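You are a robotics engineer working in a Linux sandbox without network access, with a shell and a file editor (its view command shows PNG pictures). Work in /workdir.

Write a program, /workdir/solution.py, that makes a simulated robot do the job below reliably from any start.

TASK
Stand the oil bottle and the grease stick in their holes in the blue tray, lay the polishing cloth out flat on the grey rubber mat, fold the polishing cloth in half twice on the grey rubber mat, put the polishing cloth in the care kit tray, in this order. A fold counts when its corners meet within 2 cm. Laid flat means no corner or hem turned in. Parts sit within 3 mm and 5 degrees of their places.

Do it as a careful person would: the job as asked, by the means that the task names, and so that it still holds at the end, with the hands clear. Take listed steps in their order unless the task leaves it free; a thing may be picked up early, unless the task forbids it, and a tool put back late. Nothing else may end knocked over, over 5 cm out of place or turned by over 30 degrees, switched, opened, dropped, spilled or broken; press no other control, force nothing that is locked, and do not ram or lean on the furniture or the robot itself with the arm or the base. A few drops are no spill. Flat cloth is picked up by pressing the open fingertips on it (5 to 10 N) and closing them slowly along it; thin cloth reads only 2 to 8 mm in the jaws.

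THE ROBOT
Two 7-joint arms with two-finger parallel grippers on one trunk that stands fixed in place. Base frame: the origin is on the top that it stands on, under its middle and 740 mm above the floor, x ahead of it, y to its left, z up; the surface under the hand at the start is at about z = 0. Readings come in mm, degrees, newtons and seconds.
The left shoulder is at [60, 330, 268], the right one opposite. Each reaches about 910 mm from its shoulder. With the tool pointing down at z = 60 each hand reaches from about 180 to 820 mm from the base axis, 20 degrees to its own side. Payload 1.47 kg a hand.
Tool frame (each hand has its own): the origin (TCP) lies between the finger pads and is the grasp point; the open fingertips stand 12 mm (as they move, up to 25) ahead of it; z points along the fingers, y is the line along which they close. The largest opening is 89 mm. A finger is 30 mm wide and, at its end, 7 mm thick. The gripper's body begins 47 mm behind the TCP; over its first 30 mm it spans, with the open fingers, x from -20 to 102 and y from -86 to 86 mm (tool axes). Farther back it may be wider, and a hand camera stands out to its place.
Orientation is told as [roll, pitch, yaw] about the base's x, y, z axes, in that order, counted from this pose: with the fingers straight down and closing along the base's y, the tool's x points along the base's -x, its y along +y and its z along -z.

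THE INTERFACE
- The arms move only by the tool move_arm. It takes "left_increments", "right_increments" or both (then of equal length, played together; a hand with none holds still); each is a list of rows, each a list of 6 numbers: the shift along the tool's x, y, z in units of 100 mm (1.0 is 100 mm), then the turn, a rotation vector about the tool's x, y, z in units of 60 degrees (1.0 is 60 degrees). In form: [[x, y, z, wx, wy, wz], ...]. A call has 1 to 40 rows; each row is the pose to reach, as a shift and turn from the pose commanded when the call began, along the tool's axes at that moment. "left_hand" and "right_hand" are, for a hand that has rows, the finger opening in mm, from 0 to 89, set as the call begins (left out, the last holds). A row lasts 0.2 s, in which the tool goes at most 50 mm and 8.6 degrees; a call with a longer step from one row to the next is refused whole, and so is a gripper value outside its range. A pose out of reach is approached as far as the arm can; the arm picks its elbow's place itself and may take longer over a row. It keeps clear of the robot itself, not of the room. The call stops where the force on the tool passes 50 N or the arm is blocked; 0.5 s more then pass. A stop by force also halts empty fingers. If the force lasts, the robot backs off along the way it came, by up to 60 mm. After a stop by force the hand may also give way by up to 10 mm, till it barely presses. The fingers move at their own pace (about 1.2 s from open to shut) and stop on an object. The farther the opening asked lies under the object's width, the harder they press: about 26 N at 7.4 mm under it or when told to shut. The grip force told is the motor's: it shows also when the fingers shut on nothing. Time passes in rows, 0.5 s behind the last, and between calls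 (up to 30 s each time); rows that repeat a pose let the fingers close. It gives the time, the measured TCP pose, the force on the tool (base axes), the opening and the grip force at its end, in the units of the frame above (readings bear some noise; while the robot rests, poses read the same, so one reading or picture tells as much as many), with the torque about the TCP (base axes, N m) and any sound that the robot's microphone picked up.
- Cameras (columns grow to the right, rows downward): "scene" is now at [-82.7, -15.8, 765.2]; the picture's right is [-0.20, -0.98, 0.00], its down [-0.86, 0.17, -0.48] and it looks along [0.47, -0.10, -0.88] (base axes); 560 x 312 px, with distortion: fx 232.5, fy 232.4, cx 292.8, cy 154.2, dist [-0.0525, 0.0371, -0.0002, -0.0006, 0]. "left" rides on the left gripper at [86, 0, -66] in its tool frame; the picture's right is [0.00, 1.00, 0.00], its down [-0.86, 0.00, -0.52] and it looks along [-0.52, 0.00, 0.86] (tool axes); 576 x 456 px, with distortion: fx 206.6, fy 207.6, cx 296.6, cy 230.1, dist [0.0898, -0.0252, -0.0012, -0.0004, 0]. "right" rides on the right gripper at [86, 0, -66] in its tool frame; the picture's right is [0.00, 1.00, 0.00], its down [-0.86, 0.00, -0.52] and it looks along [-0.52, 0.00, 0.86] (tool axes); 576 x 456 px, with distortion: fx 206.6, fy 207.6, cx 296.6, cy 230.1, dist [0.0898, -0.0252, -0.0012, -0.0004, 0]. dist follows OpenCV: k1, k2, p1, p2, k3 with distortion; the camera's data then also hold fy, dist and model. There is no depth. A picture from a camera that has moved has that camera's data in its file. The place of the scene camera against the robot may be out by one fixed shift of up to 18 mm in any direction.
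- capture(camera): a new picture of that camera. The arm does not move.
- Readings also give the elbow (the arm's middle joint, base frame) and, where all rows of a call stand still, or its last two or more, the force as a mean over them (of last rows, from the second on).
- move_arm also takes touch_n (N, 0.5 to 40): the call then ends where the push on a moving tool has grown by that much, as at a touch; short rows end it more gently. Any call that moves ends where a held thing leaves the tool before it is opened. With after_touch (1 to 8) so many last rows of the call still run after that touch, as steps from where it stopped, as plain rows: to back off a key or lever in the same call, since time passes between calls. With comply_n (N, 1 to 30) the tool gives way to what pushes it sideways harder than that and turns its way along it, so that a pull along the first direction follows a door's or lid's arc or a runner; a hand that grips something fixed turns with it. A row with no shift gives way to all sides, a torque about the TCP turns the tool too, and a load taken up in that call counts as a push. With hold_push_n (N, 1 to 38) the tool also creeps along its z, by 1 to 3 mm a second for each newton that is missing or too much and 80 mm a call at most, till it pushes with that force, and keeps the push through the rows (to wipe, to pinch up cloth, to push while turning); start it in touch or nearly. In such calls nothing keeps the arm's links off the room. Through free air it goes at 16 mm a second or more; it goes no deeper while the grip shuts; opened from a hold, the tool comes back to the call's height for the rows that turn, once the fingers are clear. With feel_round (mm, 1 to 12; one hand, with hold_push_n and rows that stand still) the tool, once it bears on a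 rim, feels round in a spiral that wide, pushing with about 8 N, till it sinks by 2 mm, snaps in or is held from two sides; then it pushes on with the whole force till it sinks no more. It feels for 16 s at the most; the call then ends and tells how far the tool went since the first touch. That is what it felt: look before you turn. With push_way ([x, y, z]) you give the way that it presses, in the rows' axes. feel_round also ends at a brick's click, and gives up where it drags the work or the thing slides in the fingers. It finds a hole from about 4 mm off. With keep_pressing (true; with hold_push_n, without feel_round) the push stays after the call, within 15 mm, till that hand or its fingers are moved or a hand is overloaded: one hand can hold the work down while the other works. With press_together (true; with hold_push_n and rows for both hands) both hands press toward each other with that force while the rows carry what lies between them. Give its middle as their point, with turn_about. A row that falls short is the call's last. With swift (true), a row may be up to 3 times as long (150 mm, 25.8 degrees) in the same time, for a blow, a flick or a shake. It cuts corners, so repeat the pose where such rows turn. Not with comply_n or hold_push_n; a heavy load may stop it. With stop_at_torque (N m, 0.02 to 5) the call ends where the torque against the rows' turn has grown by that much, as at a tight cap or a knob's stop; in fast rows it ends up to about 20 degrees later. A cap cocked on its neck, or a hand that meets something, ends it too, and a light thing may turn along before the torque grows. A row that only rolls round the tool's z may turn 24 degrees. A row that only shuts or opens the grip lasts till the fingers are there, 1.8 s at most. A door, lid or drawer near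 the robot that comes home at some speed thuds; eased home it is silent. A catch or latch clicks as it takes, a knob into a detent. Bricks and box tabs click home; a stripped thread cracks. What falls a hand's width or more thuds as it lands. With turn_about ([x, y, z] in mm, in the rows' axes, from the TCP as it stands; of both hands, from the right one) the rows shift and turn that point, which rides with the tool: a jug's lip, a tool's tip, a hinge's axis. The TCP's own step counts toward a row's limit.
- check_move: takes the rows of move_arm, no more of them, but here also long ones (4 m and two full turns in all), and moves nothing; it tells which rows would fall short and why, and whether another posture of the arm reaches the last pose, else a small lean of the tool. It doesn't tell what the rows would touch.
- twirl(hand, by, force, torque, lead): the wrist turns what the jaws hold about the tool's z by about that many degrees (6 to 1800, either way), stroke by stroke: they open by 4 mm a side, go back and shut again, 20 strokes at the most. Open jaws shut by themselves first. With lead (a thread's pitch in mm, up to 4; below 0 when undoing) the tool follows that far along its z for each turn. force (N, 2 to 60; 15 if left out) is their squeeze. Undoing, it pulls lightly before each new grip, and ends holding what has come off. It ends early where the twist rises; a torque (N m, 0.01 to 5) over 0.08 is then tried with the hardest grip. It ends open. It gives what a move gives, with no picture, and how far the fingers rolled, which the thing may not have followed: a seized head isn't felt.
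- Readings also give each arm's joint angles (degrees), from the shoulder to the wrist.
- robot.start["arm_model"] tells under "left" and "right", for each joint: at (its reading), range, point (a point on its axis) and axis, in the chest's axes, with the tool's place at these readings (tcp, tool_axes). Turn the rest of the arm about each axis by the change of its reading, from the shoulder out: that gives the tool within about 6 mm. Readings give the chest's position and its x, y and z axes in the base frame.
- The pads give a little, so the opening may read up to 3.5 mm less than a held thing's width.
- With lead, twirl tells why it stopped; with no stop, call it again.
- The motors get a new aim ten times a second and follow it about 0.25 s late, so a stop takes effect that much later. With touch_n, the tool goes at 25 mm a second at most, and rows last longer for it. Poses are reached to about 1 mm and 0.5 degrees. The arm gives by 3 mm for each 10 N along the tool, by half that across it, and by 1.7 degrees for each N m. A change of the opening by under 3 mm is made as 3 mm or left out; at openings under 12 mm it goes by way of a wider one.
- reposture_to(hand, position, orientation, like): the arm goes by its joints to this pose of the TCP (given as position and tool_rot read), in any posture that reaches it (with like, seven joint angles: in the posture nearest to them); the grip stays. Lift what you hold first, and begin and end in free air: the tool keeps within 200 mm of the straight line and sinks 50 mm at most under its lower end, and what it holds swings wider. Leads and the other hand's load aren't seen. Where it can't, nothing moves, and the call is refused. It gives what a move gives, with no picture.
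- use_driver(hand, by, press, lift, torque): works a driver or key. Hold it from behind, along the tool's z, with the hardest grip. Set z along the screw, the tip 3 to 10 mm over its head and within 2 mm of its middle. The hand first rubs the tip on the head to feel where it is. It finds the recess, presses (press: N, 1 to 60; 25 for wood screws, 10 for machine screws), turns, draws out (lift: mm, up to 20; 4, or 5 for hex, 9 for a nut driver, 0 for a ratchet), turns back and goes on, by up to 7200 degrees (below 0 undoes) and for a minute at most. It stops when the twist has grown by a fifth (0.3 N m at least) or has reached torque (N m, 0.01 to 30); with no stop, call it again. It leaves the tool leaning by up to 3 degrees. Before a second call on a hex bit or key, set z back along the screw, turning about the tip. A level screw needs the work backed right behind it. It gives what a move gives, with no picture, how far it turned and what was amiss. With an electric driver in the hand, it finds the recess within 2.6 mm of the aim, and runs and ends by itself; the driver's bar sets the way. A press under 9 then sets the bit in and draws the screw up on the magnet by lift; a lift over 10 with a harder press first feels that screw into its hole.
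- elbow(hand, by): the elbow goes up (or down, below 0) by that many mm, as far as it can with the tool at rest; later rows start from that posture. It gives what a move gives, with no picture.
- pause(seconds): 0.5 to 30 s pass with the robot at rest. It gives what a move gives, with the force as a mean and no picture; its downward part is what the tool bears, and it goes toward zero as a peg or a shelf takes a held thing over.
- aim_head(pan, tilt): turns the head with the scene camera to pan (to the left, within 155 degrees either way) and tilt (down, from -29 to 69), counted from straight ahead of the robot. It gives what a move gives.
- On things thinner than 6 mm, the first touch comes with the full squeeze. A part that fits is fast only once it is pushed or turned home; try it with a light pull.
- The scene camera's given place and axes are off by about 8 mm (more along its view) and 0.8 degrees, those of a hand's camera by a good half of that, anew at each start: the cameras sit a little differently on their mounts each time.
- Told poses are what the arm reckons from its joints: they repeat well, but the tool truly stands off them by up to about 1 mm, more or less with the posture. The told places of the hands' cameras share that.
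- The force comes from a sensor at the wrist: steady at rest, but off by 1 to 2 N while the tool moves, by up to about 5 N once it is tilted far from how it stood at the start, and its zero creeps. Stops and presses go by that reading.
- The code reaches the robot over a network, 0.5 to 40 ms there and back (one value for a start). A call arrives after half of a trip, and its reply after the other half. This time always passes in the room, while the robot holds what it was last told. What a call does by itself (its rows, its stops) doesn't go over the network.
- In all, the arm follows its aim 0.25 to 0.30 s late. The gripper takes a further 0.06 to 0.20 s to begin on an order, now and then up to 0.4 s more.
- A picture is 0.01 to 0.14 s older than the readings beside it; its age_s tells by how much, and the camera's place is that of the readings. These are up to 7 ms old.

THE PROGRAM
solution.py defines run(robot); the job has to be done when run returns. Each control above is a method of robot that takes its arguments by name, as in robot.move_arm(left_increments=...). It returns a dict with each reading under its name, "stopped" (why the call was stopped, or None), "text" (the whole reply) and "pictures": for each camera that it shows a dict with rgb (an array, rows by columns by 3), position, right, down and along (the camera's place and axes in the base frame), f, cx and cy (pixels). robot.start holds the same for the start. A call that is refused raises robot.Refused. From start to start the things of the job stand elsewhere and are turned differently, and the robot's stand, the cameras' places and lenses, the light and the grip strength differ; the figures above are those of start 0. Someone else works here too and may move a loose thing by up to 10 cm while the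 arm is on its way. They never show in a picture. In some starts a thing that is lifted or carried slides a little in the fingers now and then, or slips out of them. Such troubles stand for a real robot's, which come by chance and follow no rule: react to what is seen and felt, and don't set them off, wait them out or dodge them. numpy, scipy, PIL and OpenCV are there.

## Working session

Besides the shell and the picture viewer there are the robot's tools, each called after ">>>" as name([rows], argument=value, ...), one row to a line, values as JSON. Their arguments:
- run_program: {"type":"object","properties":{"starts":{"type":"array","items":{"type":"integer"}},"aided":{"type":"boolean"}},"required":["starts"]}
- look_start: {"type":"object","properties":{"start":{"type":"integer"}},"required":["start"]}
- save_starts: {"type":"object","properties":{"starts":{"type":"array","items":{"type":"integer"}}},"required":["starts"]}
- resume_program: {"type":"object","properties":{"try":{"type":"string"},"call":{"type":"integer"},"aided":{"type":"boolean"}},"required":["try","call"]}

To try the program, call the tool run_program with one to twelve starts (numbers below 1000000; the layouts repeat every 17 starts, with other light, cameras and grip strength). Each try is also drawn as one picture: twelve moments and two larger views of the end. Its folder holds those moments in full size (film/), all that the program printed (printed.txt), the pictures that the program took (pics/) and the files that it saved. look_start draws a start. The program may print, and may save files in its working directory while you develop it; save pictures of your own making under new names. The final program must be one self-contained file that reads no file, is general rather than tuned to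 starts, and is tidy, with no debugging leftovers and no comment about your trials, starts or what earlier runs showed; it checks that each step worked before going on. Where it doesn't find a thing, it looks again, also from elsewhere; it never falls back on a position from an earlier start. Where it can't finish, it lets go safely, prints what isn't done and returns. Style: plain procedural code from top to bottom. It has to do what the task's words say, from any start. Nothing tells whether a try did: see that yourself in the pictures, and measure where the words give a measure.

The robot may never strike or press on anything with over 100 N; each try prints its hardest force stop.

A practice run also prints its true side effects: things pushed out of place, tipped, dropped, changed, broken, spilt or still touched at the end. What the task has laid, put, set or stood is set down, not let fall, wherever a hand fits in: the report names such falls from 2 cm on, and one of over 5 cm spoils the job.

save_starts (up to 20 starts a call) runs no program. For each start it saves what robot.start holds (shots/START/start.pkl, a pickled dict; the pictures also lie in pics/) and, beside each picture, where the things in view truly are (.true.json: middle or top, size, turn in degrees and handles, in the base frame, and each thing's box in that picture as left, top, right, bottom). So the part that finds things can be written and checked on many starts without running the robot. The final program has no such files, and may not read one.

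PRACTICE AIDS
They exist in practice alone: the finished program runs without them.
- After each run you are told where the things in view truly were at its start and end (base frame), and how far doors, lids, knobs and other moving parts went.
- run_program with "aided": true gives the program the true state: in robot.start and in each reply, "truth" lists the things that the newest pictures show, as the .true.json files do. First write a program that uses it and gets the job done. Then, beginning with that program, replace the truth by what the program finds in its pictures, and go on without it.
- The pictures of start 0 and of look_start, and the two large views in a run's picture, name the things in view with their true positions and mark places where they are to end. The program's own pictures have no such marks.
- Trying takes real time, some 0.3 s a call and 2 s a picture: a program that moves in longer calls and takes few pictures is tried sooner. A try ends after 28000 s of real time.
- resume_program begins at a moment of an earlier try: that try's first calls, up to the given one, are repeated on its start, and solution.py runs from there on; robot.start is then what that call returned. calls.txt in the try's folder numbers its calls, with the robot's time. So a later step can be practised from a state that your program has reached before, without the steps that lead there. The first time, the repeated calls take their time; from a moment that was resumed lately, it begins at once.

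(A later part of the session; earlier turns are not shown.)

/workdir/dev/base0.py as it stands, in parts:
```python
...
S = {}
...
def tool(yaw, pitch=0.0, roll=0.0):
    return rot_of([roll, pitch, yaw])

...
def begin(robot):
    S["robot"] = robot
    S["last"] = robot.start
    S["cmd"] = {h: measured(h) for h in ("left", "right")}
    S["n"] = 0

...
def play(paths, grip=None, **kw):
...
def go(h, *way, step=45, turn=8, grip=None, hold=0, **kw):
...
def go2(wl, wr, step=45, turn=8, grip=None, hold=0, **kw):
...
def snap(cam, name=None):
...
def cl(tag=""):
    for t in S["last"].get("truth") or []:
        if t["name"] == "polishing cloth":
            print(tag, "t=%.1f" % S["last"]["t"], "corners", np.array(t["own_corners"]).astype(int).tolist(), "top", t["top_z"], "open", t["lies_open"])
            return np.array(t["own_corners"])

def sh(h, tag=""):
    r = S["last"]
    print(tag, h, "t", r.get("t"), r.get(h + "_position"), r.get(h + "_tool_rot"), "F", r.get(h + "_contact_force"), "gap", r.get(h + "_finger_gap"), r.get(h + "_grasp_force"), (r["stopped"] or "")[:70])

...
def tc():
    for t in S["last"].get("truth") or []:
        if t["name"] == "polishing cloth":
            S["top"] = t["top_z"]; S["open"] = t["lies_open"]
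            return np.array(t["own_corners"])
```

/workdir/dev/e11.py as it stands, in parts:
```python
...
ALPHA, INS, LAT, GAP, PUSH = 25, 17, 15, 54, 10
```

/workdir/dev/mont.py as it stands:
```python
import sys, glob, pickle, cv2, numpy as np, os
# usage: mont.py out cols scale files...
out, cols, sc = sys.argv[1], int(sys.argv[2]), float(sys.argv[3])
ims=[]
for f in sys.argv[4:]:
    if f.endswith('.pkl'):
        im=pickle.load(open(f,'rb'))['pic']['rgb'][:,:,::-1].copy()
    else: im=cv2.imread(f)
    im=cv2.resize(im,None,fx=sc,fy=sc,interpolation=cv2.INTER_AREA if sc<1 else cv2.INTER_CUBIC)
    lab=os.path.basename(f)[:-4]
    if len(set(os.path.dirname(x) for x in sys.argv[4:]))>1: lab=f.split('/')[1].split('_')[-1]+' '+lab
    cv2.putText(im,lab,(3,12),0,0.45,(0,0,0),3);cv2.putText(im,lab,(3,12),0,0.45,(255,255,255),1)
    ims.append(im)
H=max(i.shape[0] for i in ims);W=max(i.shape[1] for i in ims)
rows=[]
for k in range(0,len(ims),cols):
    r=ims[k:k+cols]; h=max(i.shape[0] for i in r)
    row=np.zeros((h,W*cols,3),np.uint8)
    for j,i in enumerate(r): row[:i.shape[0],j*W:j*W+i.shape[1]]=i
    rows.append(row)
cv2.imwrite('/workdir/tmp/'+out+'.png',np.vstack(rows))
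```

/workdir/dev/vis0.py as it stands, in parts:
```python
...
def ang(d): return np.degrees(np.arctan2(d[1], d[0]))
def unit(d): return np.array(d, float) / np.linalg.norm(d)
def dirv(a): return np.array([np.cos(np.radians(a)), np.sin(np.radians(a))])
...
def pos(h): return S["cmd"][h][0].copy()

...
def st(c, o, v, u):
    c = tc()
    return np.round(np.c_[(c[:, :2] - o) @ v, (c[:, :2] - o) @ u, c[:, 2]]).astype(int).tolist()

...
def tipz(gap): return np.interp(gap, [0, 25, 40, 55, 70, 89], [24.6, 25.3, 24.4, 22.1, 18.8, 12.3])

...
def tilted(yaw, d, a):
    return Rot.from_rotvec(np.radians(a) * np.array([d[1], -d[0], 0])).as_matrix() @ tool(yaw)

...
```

>>> resume_program(try="runs/014_start0", call=83, aided=true)

```text
start 0: the program ran to its end; ended at 176 s after 33 calls; force stops 0; side effects: none; picture: runs/031_start0/film.png
truly, at the start (base frame, mm): rail oil bottle middle [362.0, -334.0, 47.0], turned -113.0 degrees; grease stick middle [228.0, -424.0, 32.0], turned -62.0 degrees; polishing cloth middle [166.0, -133.0, 21.0], its own corners [[68.0, -195.0, 1.0], [131.0, -88.0, 1.0], [266.0, -163.0, 1.0], [211.0, -272.0, 1.0]], 29% lying open; grey rubber mat top [491.0, 4.0, 3.0], turned 45.0 degrees; care kit tray top [767.0, 223.0, 4.0], turned 45.0 degrees
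truly, at the end (base frame, mm): rail oil bottle middle [362.0, -334.0, 47.0], turned -113.0 degrees; grease stick middle [228.0, -424.0, 32.0], turned -62.0 degrees; polishing cloth middle [454.0, 18.0, 11.0], its own corners [[300.0, -37.0, 7.0], [314.0, -53.0, 4.0], [534.0, 142.0, 4.0], [517.0, 159.0, 6.0]], 41% lying open; grey rubber mat top [491.0, 4.0, 3.0], turned 45.0 degrees; care kit tray top [767.0, 223.0, 4.0], turned 45.0 degrees; care kit tray middle [746.0, 244.0, 15.0], turned 45.0 degrees
   pressed z 23.8 Fz 10.8 Fd 0.6 lever(inward+) -10 gap 64.1 grip 3.7 t 144.4
   g52 z 26.2 Fz 11.6 Fd -6.7 lever(inward+) -23 gap 54.0 grip 5.2 t 145.4
   g38 z 28.5 Fz 12.2 Fd -9.3 lever(inward+) -27 gap 38.9 grip 5.1 t 146.3
   g25 z 29.5 Fz 1.1 Fd 0.8 lever(inward+) -11 gap 24.8 grip 0.0 t 147.8
solution.py:334: RuntimeWarning: divide by zero encountered in scalar divide
  lever = (1000 * (tq[:2] @ [d[1], -d[0]]) - 25 * Fd) / Fz
   g14 z 29.7 Fz 0.0 Fd 0.1 lever(inward+) -inf gap 14.4 grip 2.1 t 149.3
   g0 z 29.3 Fz 8.5 Fd -6.8 lever(inward+) -7 gap 11.5 grip 24.0 t 150.9
SHORT left [375.  -62.   32.3] [372.08012826 -67.19414949  38.        ] ]
left near mid depth 50 clear 12 push 10 stack 2.8 stay 1.0 | gap 11.2
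 before [[-3, 1, 5], [3, -1, 6], [-4, 317, 4], [4, 322, 4]]
 closed [[10, 2, 4], [18, 5, 6], [-4, 317, 4], [3, 321, 4]]
 lifted [[34, 30, 45], [28, 14, 4], [-4, 317, 4], [3, 321, 4]]
 back [[16, 11, 4], [28, 13, 4], [-4, 317, 4], [3, 321, 4]]
   pressed z 21.2 Fz 10.5 Fd -0.1 lever(inward+) 1 gap 74.2 grip 3.4 t 163.1
   g52 z 26.0 Fz 13.8 Fd -9.2 lever(inward+) -8 gap 54.4 grip 7.0 t 164.1
   g38 z 28.7 Fz 11.9 Fd -9.5 lever(inward+) -8 gap 37.4 grip 4.8 t 165.1
   g25 z 29.6 Fz 10.4 Fd -9.3 lever(inward+) -12 gap 26.3 grip 5.0 t 166.6
   g14 z 29.3 Fz 12.5 Fd -3.0 lever(inward+) -2 gap 14.0 grip 0.3 t 168.2
   g0 z 28.5 Fz 6.8 Fd -5.3 lever(inward+) 15 gap 4.0 grip 25.9 t 169.8
left far mid depth 62 clear 10 push 10 stack 2.8 stay 1.0 | gap 3.6
 before [[17, 308, 4], [29, 305, 4], [-4, 2, 4], [4, -2, 4]]
 closed [[8, 305, 7], [30, 306, 4], [31, 11, 4], [35, 12, 4]]
 lifted [[8, 305, 7], [30, 306, 4], [23, 42, 68], [29, 47, 69]]
 back [[8, 305, 7], [30, 306, 4], [47, 13, 4], [23, 13, 6]]
```

```bash
cd /workdir; d=$(ls -d runs/* | tail -1); python3 dev/mont.py a 3 0.7 $d/v*.pkl
```

```text
(no output)
```

View /workdir/tmp/a.png

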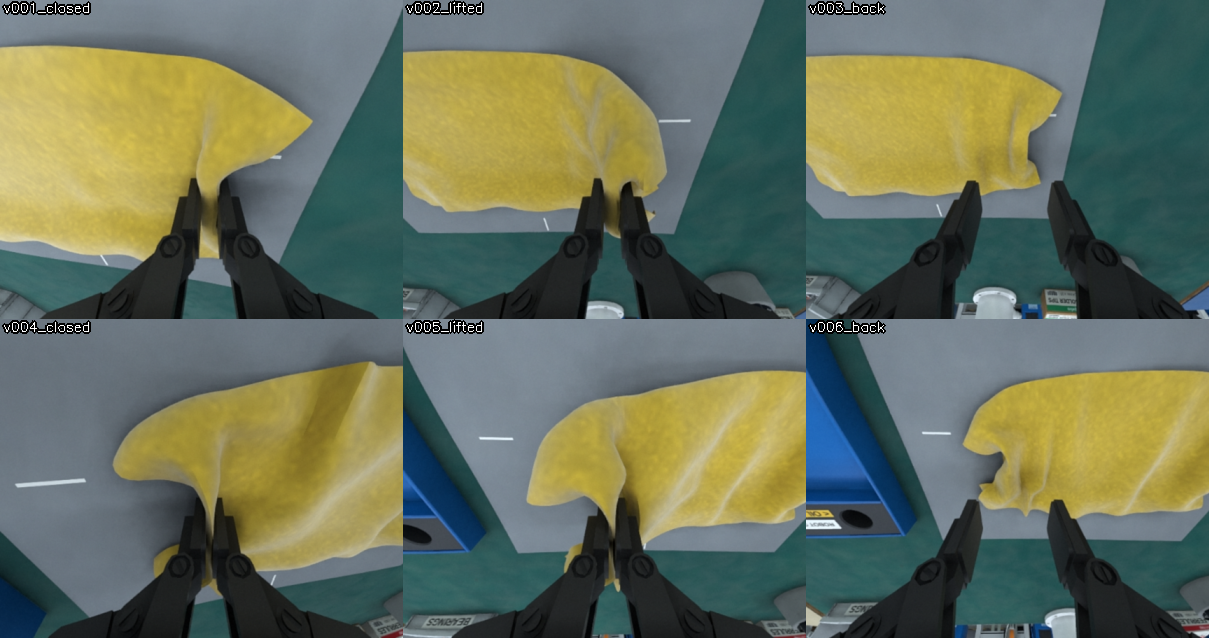

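```bash
cd /workdir/dev
cat >> vis0.py <<'EOF'

def ploughN(spec, depth, clear, push, stack=2.6, gaps=(52, 38, 25, 14), stay=1.0, z0=3, cb=None):
    """spec: {hand: (hem, d, yaw)}"""
    gap = depth + clear
    def pose(h, g, z):
        hem, d, yaw = spec[h]
        a = np.degrees(np.arctan(stack / (max(g, 12) + 7)))
        R = tilted(yaw, d, a)
        tip = hem + d * (depth - gap / 2 + stay * (gap - max(g, 4)) / 2)
        return np.r_[tip - 25 * R[:2, 2], z], R
    def mv(zs, **kw):
        if len(spec) == 2: go2(*[[pose(h, gap, z) for z in zs] for h in ("left", "right")], **kw)
        else:
            h = list(spec)[0]
            if "grip" in kw: kw["grip"] = gap
            go(h, *[pose(h, gap, z) for z in zs], **kw)
    mv([100], grip={h: gap for h in spec}, hold=2)
    mv([z0 + tipz(gap) + 20, z0 + tipz(gap) + 8], step=30)
    def rep(tag, r):
        for h in spec:
            d = spec[h][1]
            F = np.array(r[h + "_contact_force"]); tq = np.array(r[h + "_torque"])
            Fz = F[2]; Fd = F[:2] @ d
            lever = (1000 * (tq[:2] @ [d[1], -d[0]]) - 25 * Fd) / (Fz + 1e-3)
            print("   %s %s z %.1f Fz %.1f Fd %.1f lever %.0f gap %.1f grip %.1f t %.1f" % (tag, h, r[h + "_position"][2], Fz, Fd, lever, r[h + "_finger_gap"], r[h + "_grasp_force"], r["t"]), end="")
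        print()
    rep("pressed", play({h: [S["cmd"][h]] * 5 for h in spec}, hold_push_n=push))
    g0 = gap
    for g in [x for x in gaps if x < gap - 5] + [0]:
        rep("g%d" % g, play({h: [pose(h, (g + g0) / 2, pos(h)[2]), pose(h, g, pos(h)[2])] for h in spec}, grip={h: g for h in spec}, hold_push_n=push))
        g0 = g
        if cb: cb(g)
    return {h: spec[h][0] + spec[h][1] * (depth - gap / 2 + stay * (gap - 4) / 2) for h in spec}
EOF
cat > e20.py <<'EOF'
def run(robot):
    begin(robot)
    T = time.time()
    c = cl("start")
    u = unit(c[3][:2] + c[2][:2] - c[0][:2] - c[1][:2]); v = np.array([u[1], -u[0]])
    K = c[2:, :2].mean(0)
    def log(tag): print(tag, st(None, K, v, -u), S['top'], S['open'])
    log("start")
    spec = {"left": (K + v * 17, -u, -45), "right": (K + v * (163 - 18) + u * 5, -u, 135)}
    go2([([480, 200, 250], tool(140)), ([480, 200, 200], tool(-45))], [([500, -150, 250], tool(-120)), ([560, -20, 200], tool(135))])
    q = ploughN(spec, DEPTH, 12, 10, 2.8); log("pinched"); snap("left", "pinched"); snap("right", "pinched")
    W = np.linalg.norm(q["left"] - q["right"]); m = (q["left"] + q["right"]) / 2; b0 = ang(q["left"] - q["right"]) - 90
    def at(m, z, b):
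        return (np.r_[m + dirv(b + 90) * W / 2, z + 28], tool(b - b0 - 45)), (np.r_[m - dirv(b + 90) * W / 2, z + 28], tool(b - b0 + 135))
    def path(*w, **kw):
        w = [at(*x) for x in w]
        go2([x[0] for x in w], [x[1] for x in w], **kw)
    path((m - u * 50, 120, b0), (m - u * 90, 310, b0), step=40); log("lift"); sh("left"); sh("right")
    X = np.array([1.0, 0]); E = np.array([570, 4.0])
    def log(tag): print(tag, st(None, E, np.array([0, 1.0]), X), S['top'], S['open'])
    path((E - X * 10, 310, 0), step=30, hold=3); log("hang"); snap("scene", "hang"); snap("left", "hang")
    path((E - X * 10, 285, 0), (E - X * 60, 250, 0), (E - X * 210, 115, 0), step=30, hold=1); log("half"); sh("left"); sh("right")
    snap("left", "half"); snap("right", "half")
    c = tc(); kb = c[:2, :2].mean(0)
    F = kb - X * (DEPTH - 10) - np.array([0, W / 2 + 17])
    path((F - X * 105, 100, 0), (F - X * 45, 58, 0), (F + X * 3, 22, 0), (F, 13, 0), step=30, hold=1); log("down"); sh("left"); sh("right")
    snap("left", "down")
    go2([pos("left")], [pos("right")], grip={"left": 50, "right": 50}, hold=3); log("open")
    a, b = pos("left"), pos("right")
    go2([a + [0, 0, 60]], [b + [0, 0, 60]]); log("up")
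    snap("left", "open"); snap("right", "open")
    go2([pos("left")], [pos("right")], grip={"left": 0, "right": 0}, hold=3)
    go2([np.r_[a[:2] + X * 10, 60], np.r_[a[:2] + X * 10, 38]], [np.r_[b[:2] + X * 10, 60], np.r_[b[:2] + X * 10, 38]], step=20)
    play({h: [S["cmd"][h]] * 5 for h in ("left", "right")}, hold_push_n=6); sh("left"); sh("right"); log("patted")
    go2([pos("left") + [0, 0, 60]], [pos("right") + [0, 0, 60]]); snap("left", "pat"); snap("right", "pat")
    go2([pos("left") + [-80, 0, 200]], [pos("right") + [-80, -250, 200]]); log("up"); snap("left", "laid")
    print("real", time.time()-T)
DEPTH = 45
EOF
cat base0.py vis0.py e20.py > ../solution.py
```

```text
(no output)
```

>>> resume_program(try="runs/014_start0", call=83, aided=true)

```text
start 0: the program ran to its end; ended at 178 s after 32 calls; force stops 0; side effects: none; picture: runs/032_start0/film.png
truly, at the start (base frame, mm): rail oil bottle middle [362.0, -334.0, 47.0], turned -113.0 degrees; grease stick middle [228.0, -424.0, 32.0], turned -62.0 degrees; polishing cloth middle [166.0, -133.0, 21.0], its own corners [[68.0, -195.0, 1.0], [131.0, -88.0, 1.0], [266.0, -163.0, 1.0], [211.0, -272.0, 1.0]], 29% lying open; grey rubber mat top [491.0, 4.0, 3.0], turned 45.0 degrees; care kit tray top [767.0, 223.0, 4.0], turned 45.0 degrees
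truly, at the end (base frame, mm): rail oil bottle middle [362.0, -334.0, 47.0], turned -113.0 degrees; grease stick middle [228.0, -424.0, 32.0], turned -62.0 degrees; polishing cloth middle [489.0, -50.0, 15.0], its own corners [[554.0, 71.0, 4.0], [563.0, -19.0, 4.0], [454.0, -4.0, 7.0], [519.0, 7.0, 6.0]], 28% lying open; grey rubber mat top [491.0, 4.0, 3.0], turned 45.0 degrees; care kit tray top [767.0, 223.0, 4.0], turned 45.0 degrees
start t=133.6 corners [[283, -39, 5], [286, -44, 6], [506, 185, 4], [516, 183, 4]] top 23.0 open 0.5
start [[-3, 319, 5], [3, 320, 6], [-4, 3, 4], [4, -3, 4]] 23.0 0.5
   pressed left z 25.8 Fz 10.1 Fd 0.5 lever 7 gap 58.0 grip 2.2 t 148.0   pressed right z 25.8 Fz 9.5 Fd 1.3 lever 16 gap 58.0 grip 2.7 t 148.0
   g38 left z 28.4 Fz 12.6 Fd -2.6 lever -0 gap 39.2 grip 3.1 t 149.5   g38 right z 28.7 Fz 9.7 Fd -5.5 lever -4 gap 39.2 grip 2.6 t 149.5
   g25 left z 29.4 Fz 10.6 Fd -6.0 lever -7 gap 23.8 grip 2.7 t 151.0   g25 right z 29.8 Fz 9.1 Fd -8.2 lever -12 gap 25.6 grip 3.7 t 151.0
   g14 left z 29.7 Fz 7.9 Fd -7.3 lever 7 gap 14.8 grip 3.0 t 152.8   g14 right z 29.7 Fz 12.5 Fd -2.1 lever -4 gap 11.5 grip 0.6 t 152.8
   g0 left z 29.5 Fz 8.4 Fd -7.3 lever 1 gap 11.5 grip 25.1 t 154.3   g0 right z 29.3 Fz 10.4 Fd -1.3 lever -0 gap 4.3 grip 17.0 t 154.3
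pinched [[-7, 313, 4], [1, 318, 7], [-4, 38, 8], [4, 37, 9]] 29.0 0.43
SHORT right [523.4 -10.6 329.6] [522.59370693  -9.06627349 338.        ] ]
lift [[0, 136, 21], [79, 123, 4], [65, 81, 233], [5, 136, 316]] 332.0 0.09
 left t 157.6 [427.1, 77.4, 332.6] [-0.8, 0.4, -45.3] F [0.1, 0.1, -0.1] gap 10.4 21.5 
 right t 157.6 [523.4, -10.6, 329.6] [0.5, 0.1, 134.8] F [0.3, 0.2, -0.3] gap 3.6 26.1 
hang [[62, -9, 19], [-17, -10, 4], [16, 35, 231], [73, -11, 314]] 337.0 0.1
half [[57, -11, 5], [-23, -7, 4], [52, -165, 57], [74, -215, 122]] 142.0 0.37
 left t 163.2 [355.1, 67.0, 139.0] [-1.0, -0.3, -92.4] F [0.2, 0.1, 0.5] gap 10.4 22.1 
 right t 163.2 [359.4, -59.9, 142.7] [0.1, 0.1, 88.1] F [0.4, 0.1, -0.3] gap 3.6 25.8 
SHORT left [519.1   0.8  35.1] [526.   4.  41.] ]
down [[67, -18, 4], [-23, -7, 4], [-8, -116, 9], [7, -51, 18]] 50.0 0.26
 left t 165.8 [519.1, 0.8, 35.1] [-1.0, -0.3, -92.4] F [0.5, 0.0, 0.1] gap 10.4 21.6 
 right t 165.8 [526.4, -124.3, 41.7] [-0.2, 0.0, 87.9] F [0.2, 0.7, 2.9] gap 3.6 25.7 
open [[67, -18, 4], [-23, -7, 4], [-8, -119, 7], [6, -51, 6]] 45.0 0.28
up [[67, -16, 4], [-23, -7, 4], [-8, -119, 7], [7, -48, 7]] 44.0 0.28
 left t 174.2 [529.5, -0.1, 30.9] [-0.8, -0.5, -92.5] F [-1.2, 0.6, 6.3] gap 0.0 20.9 
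 right t 174.2 [536.3, -124.3, 31.2] [-0.1, 0.0, 87.8] F [0.5, 0.1, 5.0] gap 0.0 18.4 
patted [[67, -16, 4], [-23, -7, 4], [-8, -116, 7], [3, -52, 4]] 40.0 0.28
up [[67, -16, 4], [-23, -7, 4], [-8, -116, 7], [3, -51, 6]] 39.0 0.28
real 189.01197338104248
```

```bash
cd /workdir; d=$(ls -d runs/* | tail -1); python3 dev/mont.py a 4 0.65 $d/v*.pkl
```

```text
(no output)
```

View /workdir/tmp/a.png

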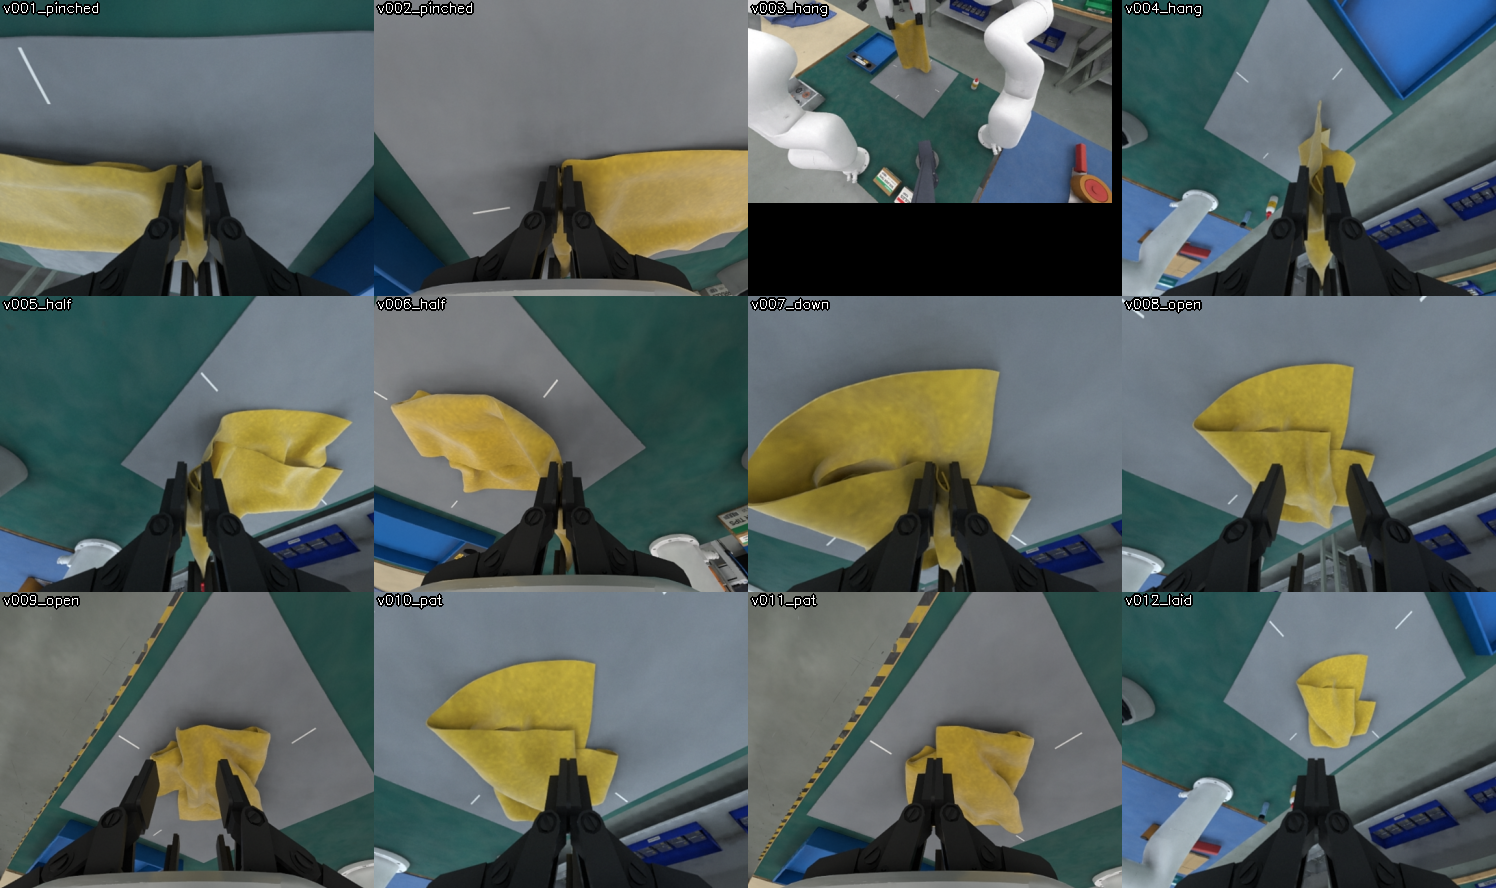

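```bash
cd /workdir/dev
python3 - <<'EOF'
s=open('e20.py').read()
s=s.replace('''spec = {"left": (K + v * 17, -u, -45), "right": (K + v * (163 - 18) + u * 5, -u, 135)}''',
'''al = ALPHA; ca, sa = np.cos(np.radians(al)), np.sin(np.radians(al))
    yl, yr = -45 + al, 135 - al
    spec = {"left": (K + v * 2, -u * ca + v * sa, yl), "right": (K + v * 161 + u * 5, -u * ca - v * sa, yr)}''')
s=s.replace('''go2([([480, 200, 250], tool(140)), ([480, 200, 200], tool(-45))], [([500, -150, 250], tool(-120)), ([560, -20, 200], tool(135))])''',
'''go2([([480, 200, 200], tool(yl))], [([580, -20, 200], tool(yr))])''')
s=s.replace("tool(b - b0 - 45)","tool(b - b0 + yl)").replace("tool(b - b0 + 135)","tool(b - b0 + yr)")
s=s.replace("    def at(m, z, b):","    print('W', W, b0); W -= 3\n    def at(m, z, b):")
s=s.replace("path((E - X * 10, 285, 0), (E - X * 60, 250, 0), (E - X * 210, 115, 0)","path((E - X * 10, 290, 0), (E - X * 70, 255, 0), (E - X * 230, 115, 0)")
s=s.replace("E = np.array([570, 4.0])","E = np.array([590, 4.0])")
s=s.replace("F = kb - X * (DEPTH - 10) - np.array([0, W / 2 + 17])","F = kb - X * (DEPTH - 10) * ca - np.array([0, W / 2 + 2 + (DEPTH - 10) * sa])")
s+="ALPHA = 22\n"
open('e20.py','w').write(s)
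EOF
python3 -c "
import numpy as np
print(np.degrees(np.arctan2(150-330,505-60)))"
cat base0.py vis0.py e20.py > ../solution.py
```

```text
-22.02305549681125
```

```bash
cd /workdir; ls; cat dev/base0.py
```

```text
dev
pics
runs
shots
solution.py
start0
tmp
import pickle, time
import numpy as np
import cv2
from scipy.spatial.transform import Rotation as Rot

DOWN = np.diag([-1.0, 1.0, -1.0])
S = {}

def rot_of(rpy):
    return Rot.from_euler("xyz", rpy, degrees=True).as_matrix() @ DOWN

def rpy_of(R):
    return Rot.from_matrix(R @ DOWN).as_euler("xyz", degrees=True)

def tool(yaw, pitch=0.0, roll=0.0):
    return rot_of([roll, pitch, yaw])

def measured(h):
    r = S["last"]
    return np.array(r[h + "_position"], float), rot_of(r[h + "_tool_rot"])

def begin(robot):
    S["robot"] = robot
    S["last"] = robot.start
    S["cmd"] = {h: measured(h) for h in ("left", "right")}
    S["n"] = 0

def note(r):
    S["last"] = r
    return r

def split(h, p, R):
    z = R[:, 2]
    ax = np.cross([0, 0, -1.0], z)
    n = np.linalg.norm(ax)
    lean = ax / n * np.arctan2(n, -z[2]) if n > 1e-9 else np.zeros(3)
    F = Rot.from_rotvec(lean).as_matrix().T @ R
    yaw = np.degrees(np.arctan2(-F[1, 0], -F[0, 0]))
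    sg = 1 if h == "left" else -1
    az = azim(h, p)
    return az + sg * ((sg * (yaw - az)) % 360), lean

def sample(h, p0, R0, way, step, turn, n0=1):
    out = []
    for p1, R1 in way:
        p1 = np.array(p1, float)
        (y0, l0), (y1, l1) = split(h, p0, R0), split(h, p1, R1)
        a = np.hypot(y1 - y0, np.degrees(np.linalg.norm(l1 - l0))) * 1.05
        n = max(n0, int(np.ceil(max(np.linalg.norm(p1 - p0) / step, a / turn))))
        for i in range(1, n + 1):
            t = i / n
            out.append((p0 + (p1 - p0) * t, Rot.from_rotvec(l0 + (l1 - l0) * t).as_matrix() @ tool(y0 + (y1 - y0) * t)))
        p0, R0 = p1, R1
    return out

def play(paths, grip=None, **kw):
    n = max(len(v) for v in paths.values())
    paths = {h: v + [v[-1]] * (n - len(v)) for h, v in paths.items()}
    k = 0
    while k < n:
        args = dict(kw)
        for h, v in paths.items():
            p0, R0 = S["cmd"][h]
            args[h + "_increments"] = [[float(a) for a in np.r_[R0.T @ (p - p0) / 100, np.degrees(Rot.from_matrix(R0.T @ R).as_rotvec()) / 60]] for p, R in v[k:k + 40]]
            if grip and h in grip and k == 0:
                args[h + "_hand"] = float(grip[h])
        r = note(S["robot"].move_arm(**args))
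        for h, v in paths.items():
            want = v[min(k + 40, n) - 1]
            m = measured(h)
            if not r["stopped"] and "hold_push_n" not in kw and np.linalg.norm(m[0] - want[0]) > 8: print("SHORT", h, m[0], want[0], r["text"][r["text"].find(h + " hand"):][:250])
            if r["stopped"] or "hold_push_n" in kw or np.linalg.norm(m[0] - want[0]) > 8:
                S["cmd"][h] = m
            else:
                S["cmd"][h] = want
        if r["stopped"]:
            if "left the tool" in r["stopped"] and "hold_push_n" not in kw:
                print("   (", r["stopped"], ")", r["left_finger_gap"], r["right_finger_gap"])
                row = int(r["stopped"].split("row ")[1].split()[0])
                k = min(k + row, n) - 1
                paths = {h: v[:k] + [((S["cmd"][h][0] + v[k][0]) / 2, S["cmd"][h][1] @ Rot.from_rotvec(Rot.from_matrix(S["cmd"][h][1].T @ v[k][1]).as_rotvec() / 2).as_matrix())] + v[k:] for h, v in paths.items()}
                n += 1
                continue
            break
        k += 40
    return r

def go(h, *way, step=45, turn=8, grip=None, hold=0, **kw):
    p0, R0 = S["cmd"][h]
    way = [w if isinstance(w, tuple) else (w, None) for w in way]
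    full = []
    R = R0
    for p, Rn in way:
        R = R if Rn is None else Rn
        full.append((p, R))
    path = sample(h, p0, R0, full, step, turn)
    path += [path[-1]] * hold
    return play({h: path}, grip=None if grip is None else {h: grip}, **kw)

def go2(wl, wr, step=45, turn=8, grip=None, hold=0, **kw):
    cur = dict(S["cmd"])
    paths = {"left": [], "right": []}
    for a, b in zip(wl, wr):
        tg = {}
        n = 1
        for h, w in (("left", a), ("right", b)):
            w = w if isinstance(w, tuple) else (w, cur[h][1])
            tg[h] = (np.array(w[0], float), w[1])
            n = max(n, len(sample(h, *cur[h], [tg[h]], step, turn)))
        for h in tg:
            paths[h] += sample(h, *cur[h], [tg[h]], step, turn, n)
            cur[h] = tg[h]
    for h in paths:
        paths[h] += [paths[h][-1]] * hold
    return play(paths, grip=grip, **kw)

def fingers(h, gap, rows=1, **kw):
    return play({h: [S["cmd"][h]] * rows}, grip={h: gap}, **kw)

def snap(cam, name=None):
    r = S["robot"].capture(camera=cam)
    pic = r["pictures"][cam]
    S["n"] += 1
    d = {k: v for k, v in r.items() if k != "pictures"}
    d.update({k: v for k, v in S["last"].items() if k not in d and k != "pictures"})
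    d["pic"] = pic; d["cam"] = cam
    pickle.dump(d, open("v%03d_%s.pkl" % (S["n"], name or cam), "wb"))
    S["truth"] = r.get("truth")
    return pic

def show(tag=""):
    r = S["last"]
    print(tag, "t", r.get("t"), "stopped", r["stopped"])
    for h in ("left", "right"):
        print("   ", h, r.get(h + "_position"), r.get(h + "_tool_rot"), "F", r.get(h + "_contact_force"), "gap", r.get(h + "_finger_gap"), r.get(h + "_grasp_force"), r.get(h + "_joint angles"))

def true(name):
    for t in S["truth"]:
        if t["name"] == name:
            return t

def cl(tag=""):
    for t in S["last"].get("truth") or []:
        if t["name"] == "polishing cloth":
            print(tag, "t=%.1f" % S["last"]["t"], "corners", np.array(t["own_corners"]).astype(int).tolist(), "top", t["top_z"], "open", t["lies_open"])
            return np.array(t["own_corners"])

def sh(h, tag=""):
    r = S["last"]
    print(tag, h, "t", r.get("t"), r.get(h + "_position"), r.get(h + "_tool_rot"), "F", r.get(h + "_contact_force"), "gap", r.get(h + "_finger_gap"), r.get(h + "_grasp_force"), (r["stopped"] or "")[:70])

SHO = {"left": np.array([60, 330.0]), "right": np.array([60, -330.0])}
def azim(h, p):
    d = np.array(p[:2]) - SHO[h]
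    return np.degrees(np.arctan2(d[1], d[0]))

def pick_yaw(h, p, yaw, period=180):
    sg = 1 if h == "left" else -1
    cur = rpy_of(S["cmd"][h][1])[2]
    az = azim(h, p)
    c = [yaw + k * period for k in range(-4, 5) if 20 < sg * (yaw + k * period - az) < 340]
    return min(c, key=lambda y: abs(sg * (y - az) - 90))

def pinch(h, p, yaw, gap=40, z0=3, push=7):
    go(h, ([p[0], p[1], 70], tool(yaw)), grip=gap)
    go(h, [p[0], p[1], z0 + 34])
    go(h, [p[0], p[1], z0 + 15], step=5, touch_n=3); sh(h, "touch")
    fingers(h, 0, rows=2, hold_push_n=push); sh(h, "closed")

def tc():
    for t in S["last"].get("truth") or []:
        if t["name"] == "polishing cloth":
            S["top"] = t["top_z"]; S["open"] = t["lies_open"]
            return np.array(t["own_corners"])
```

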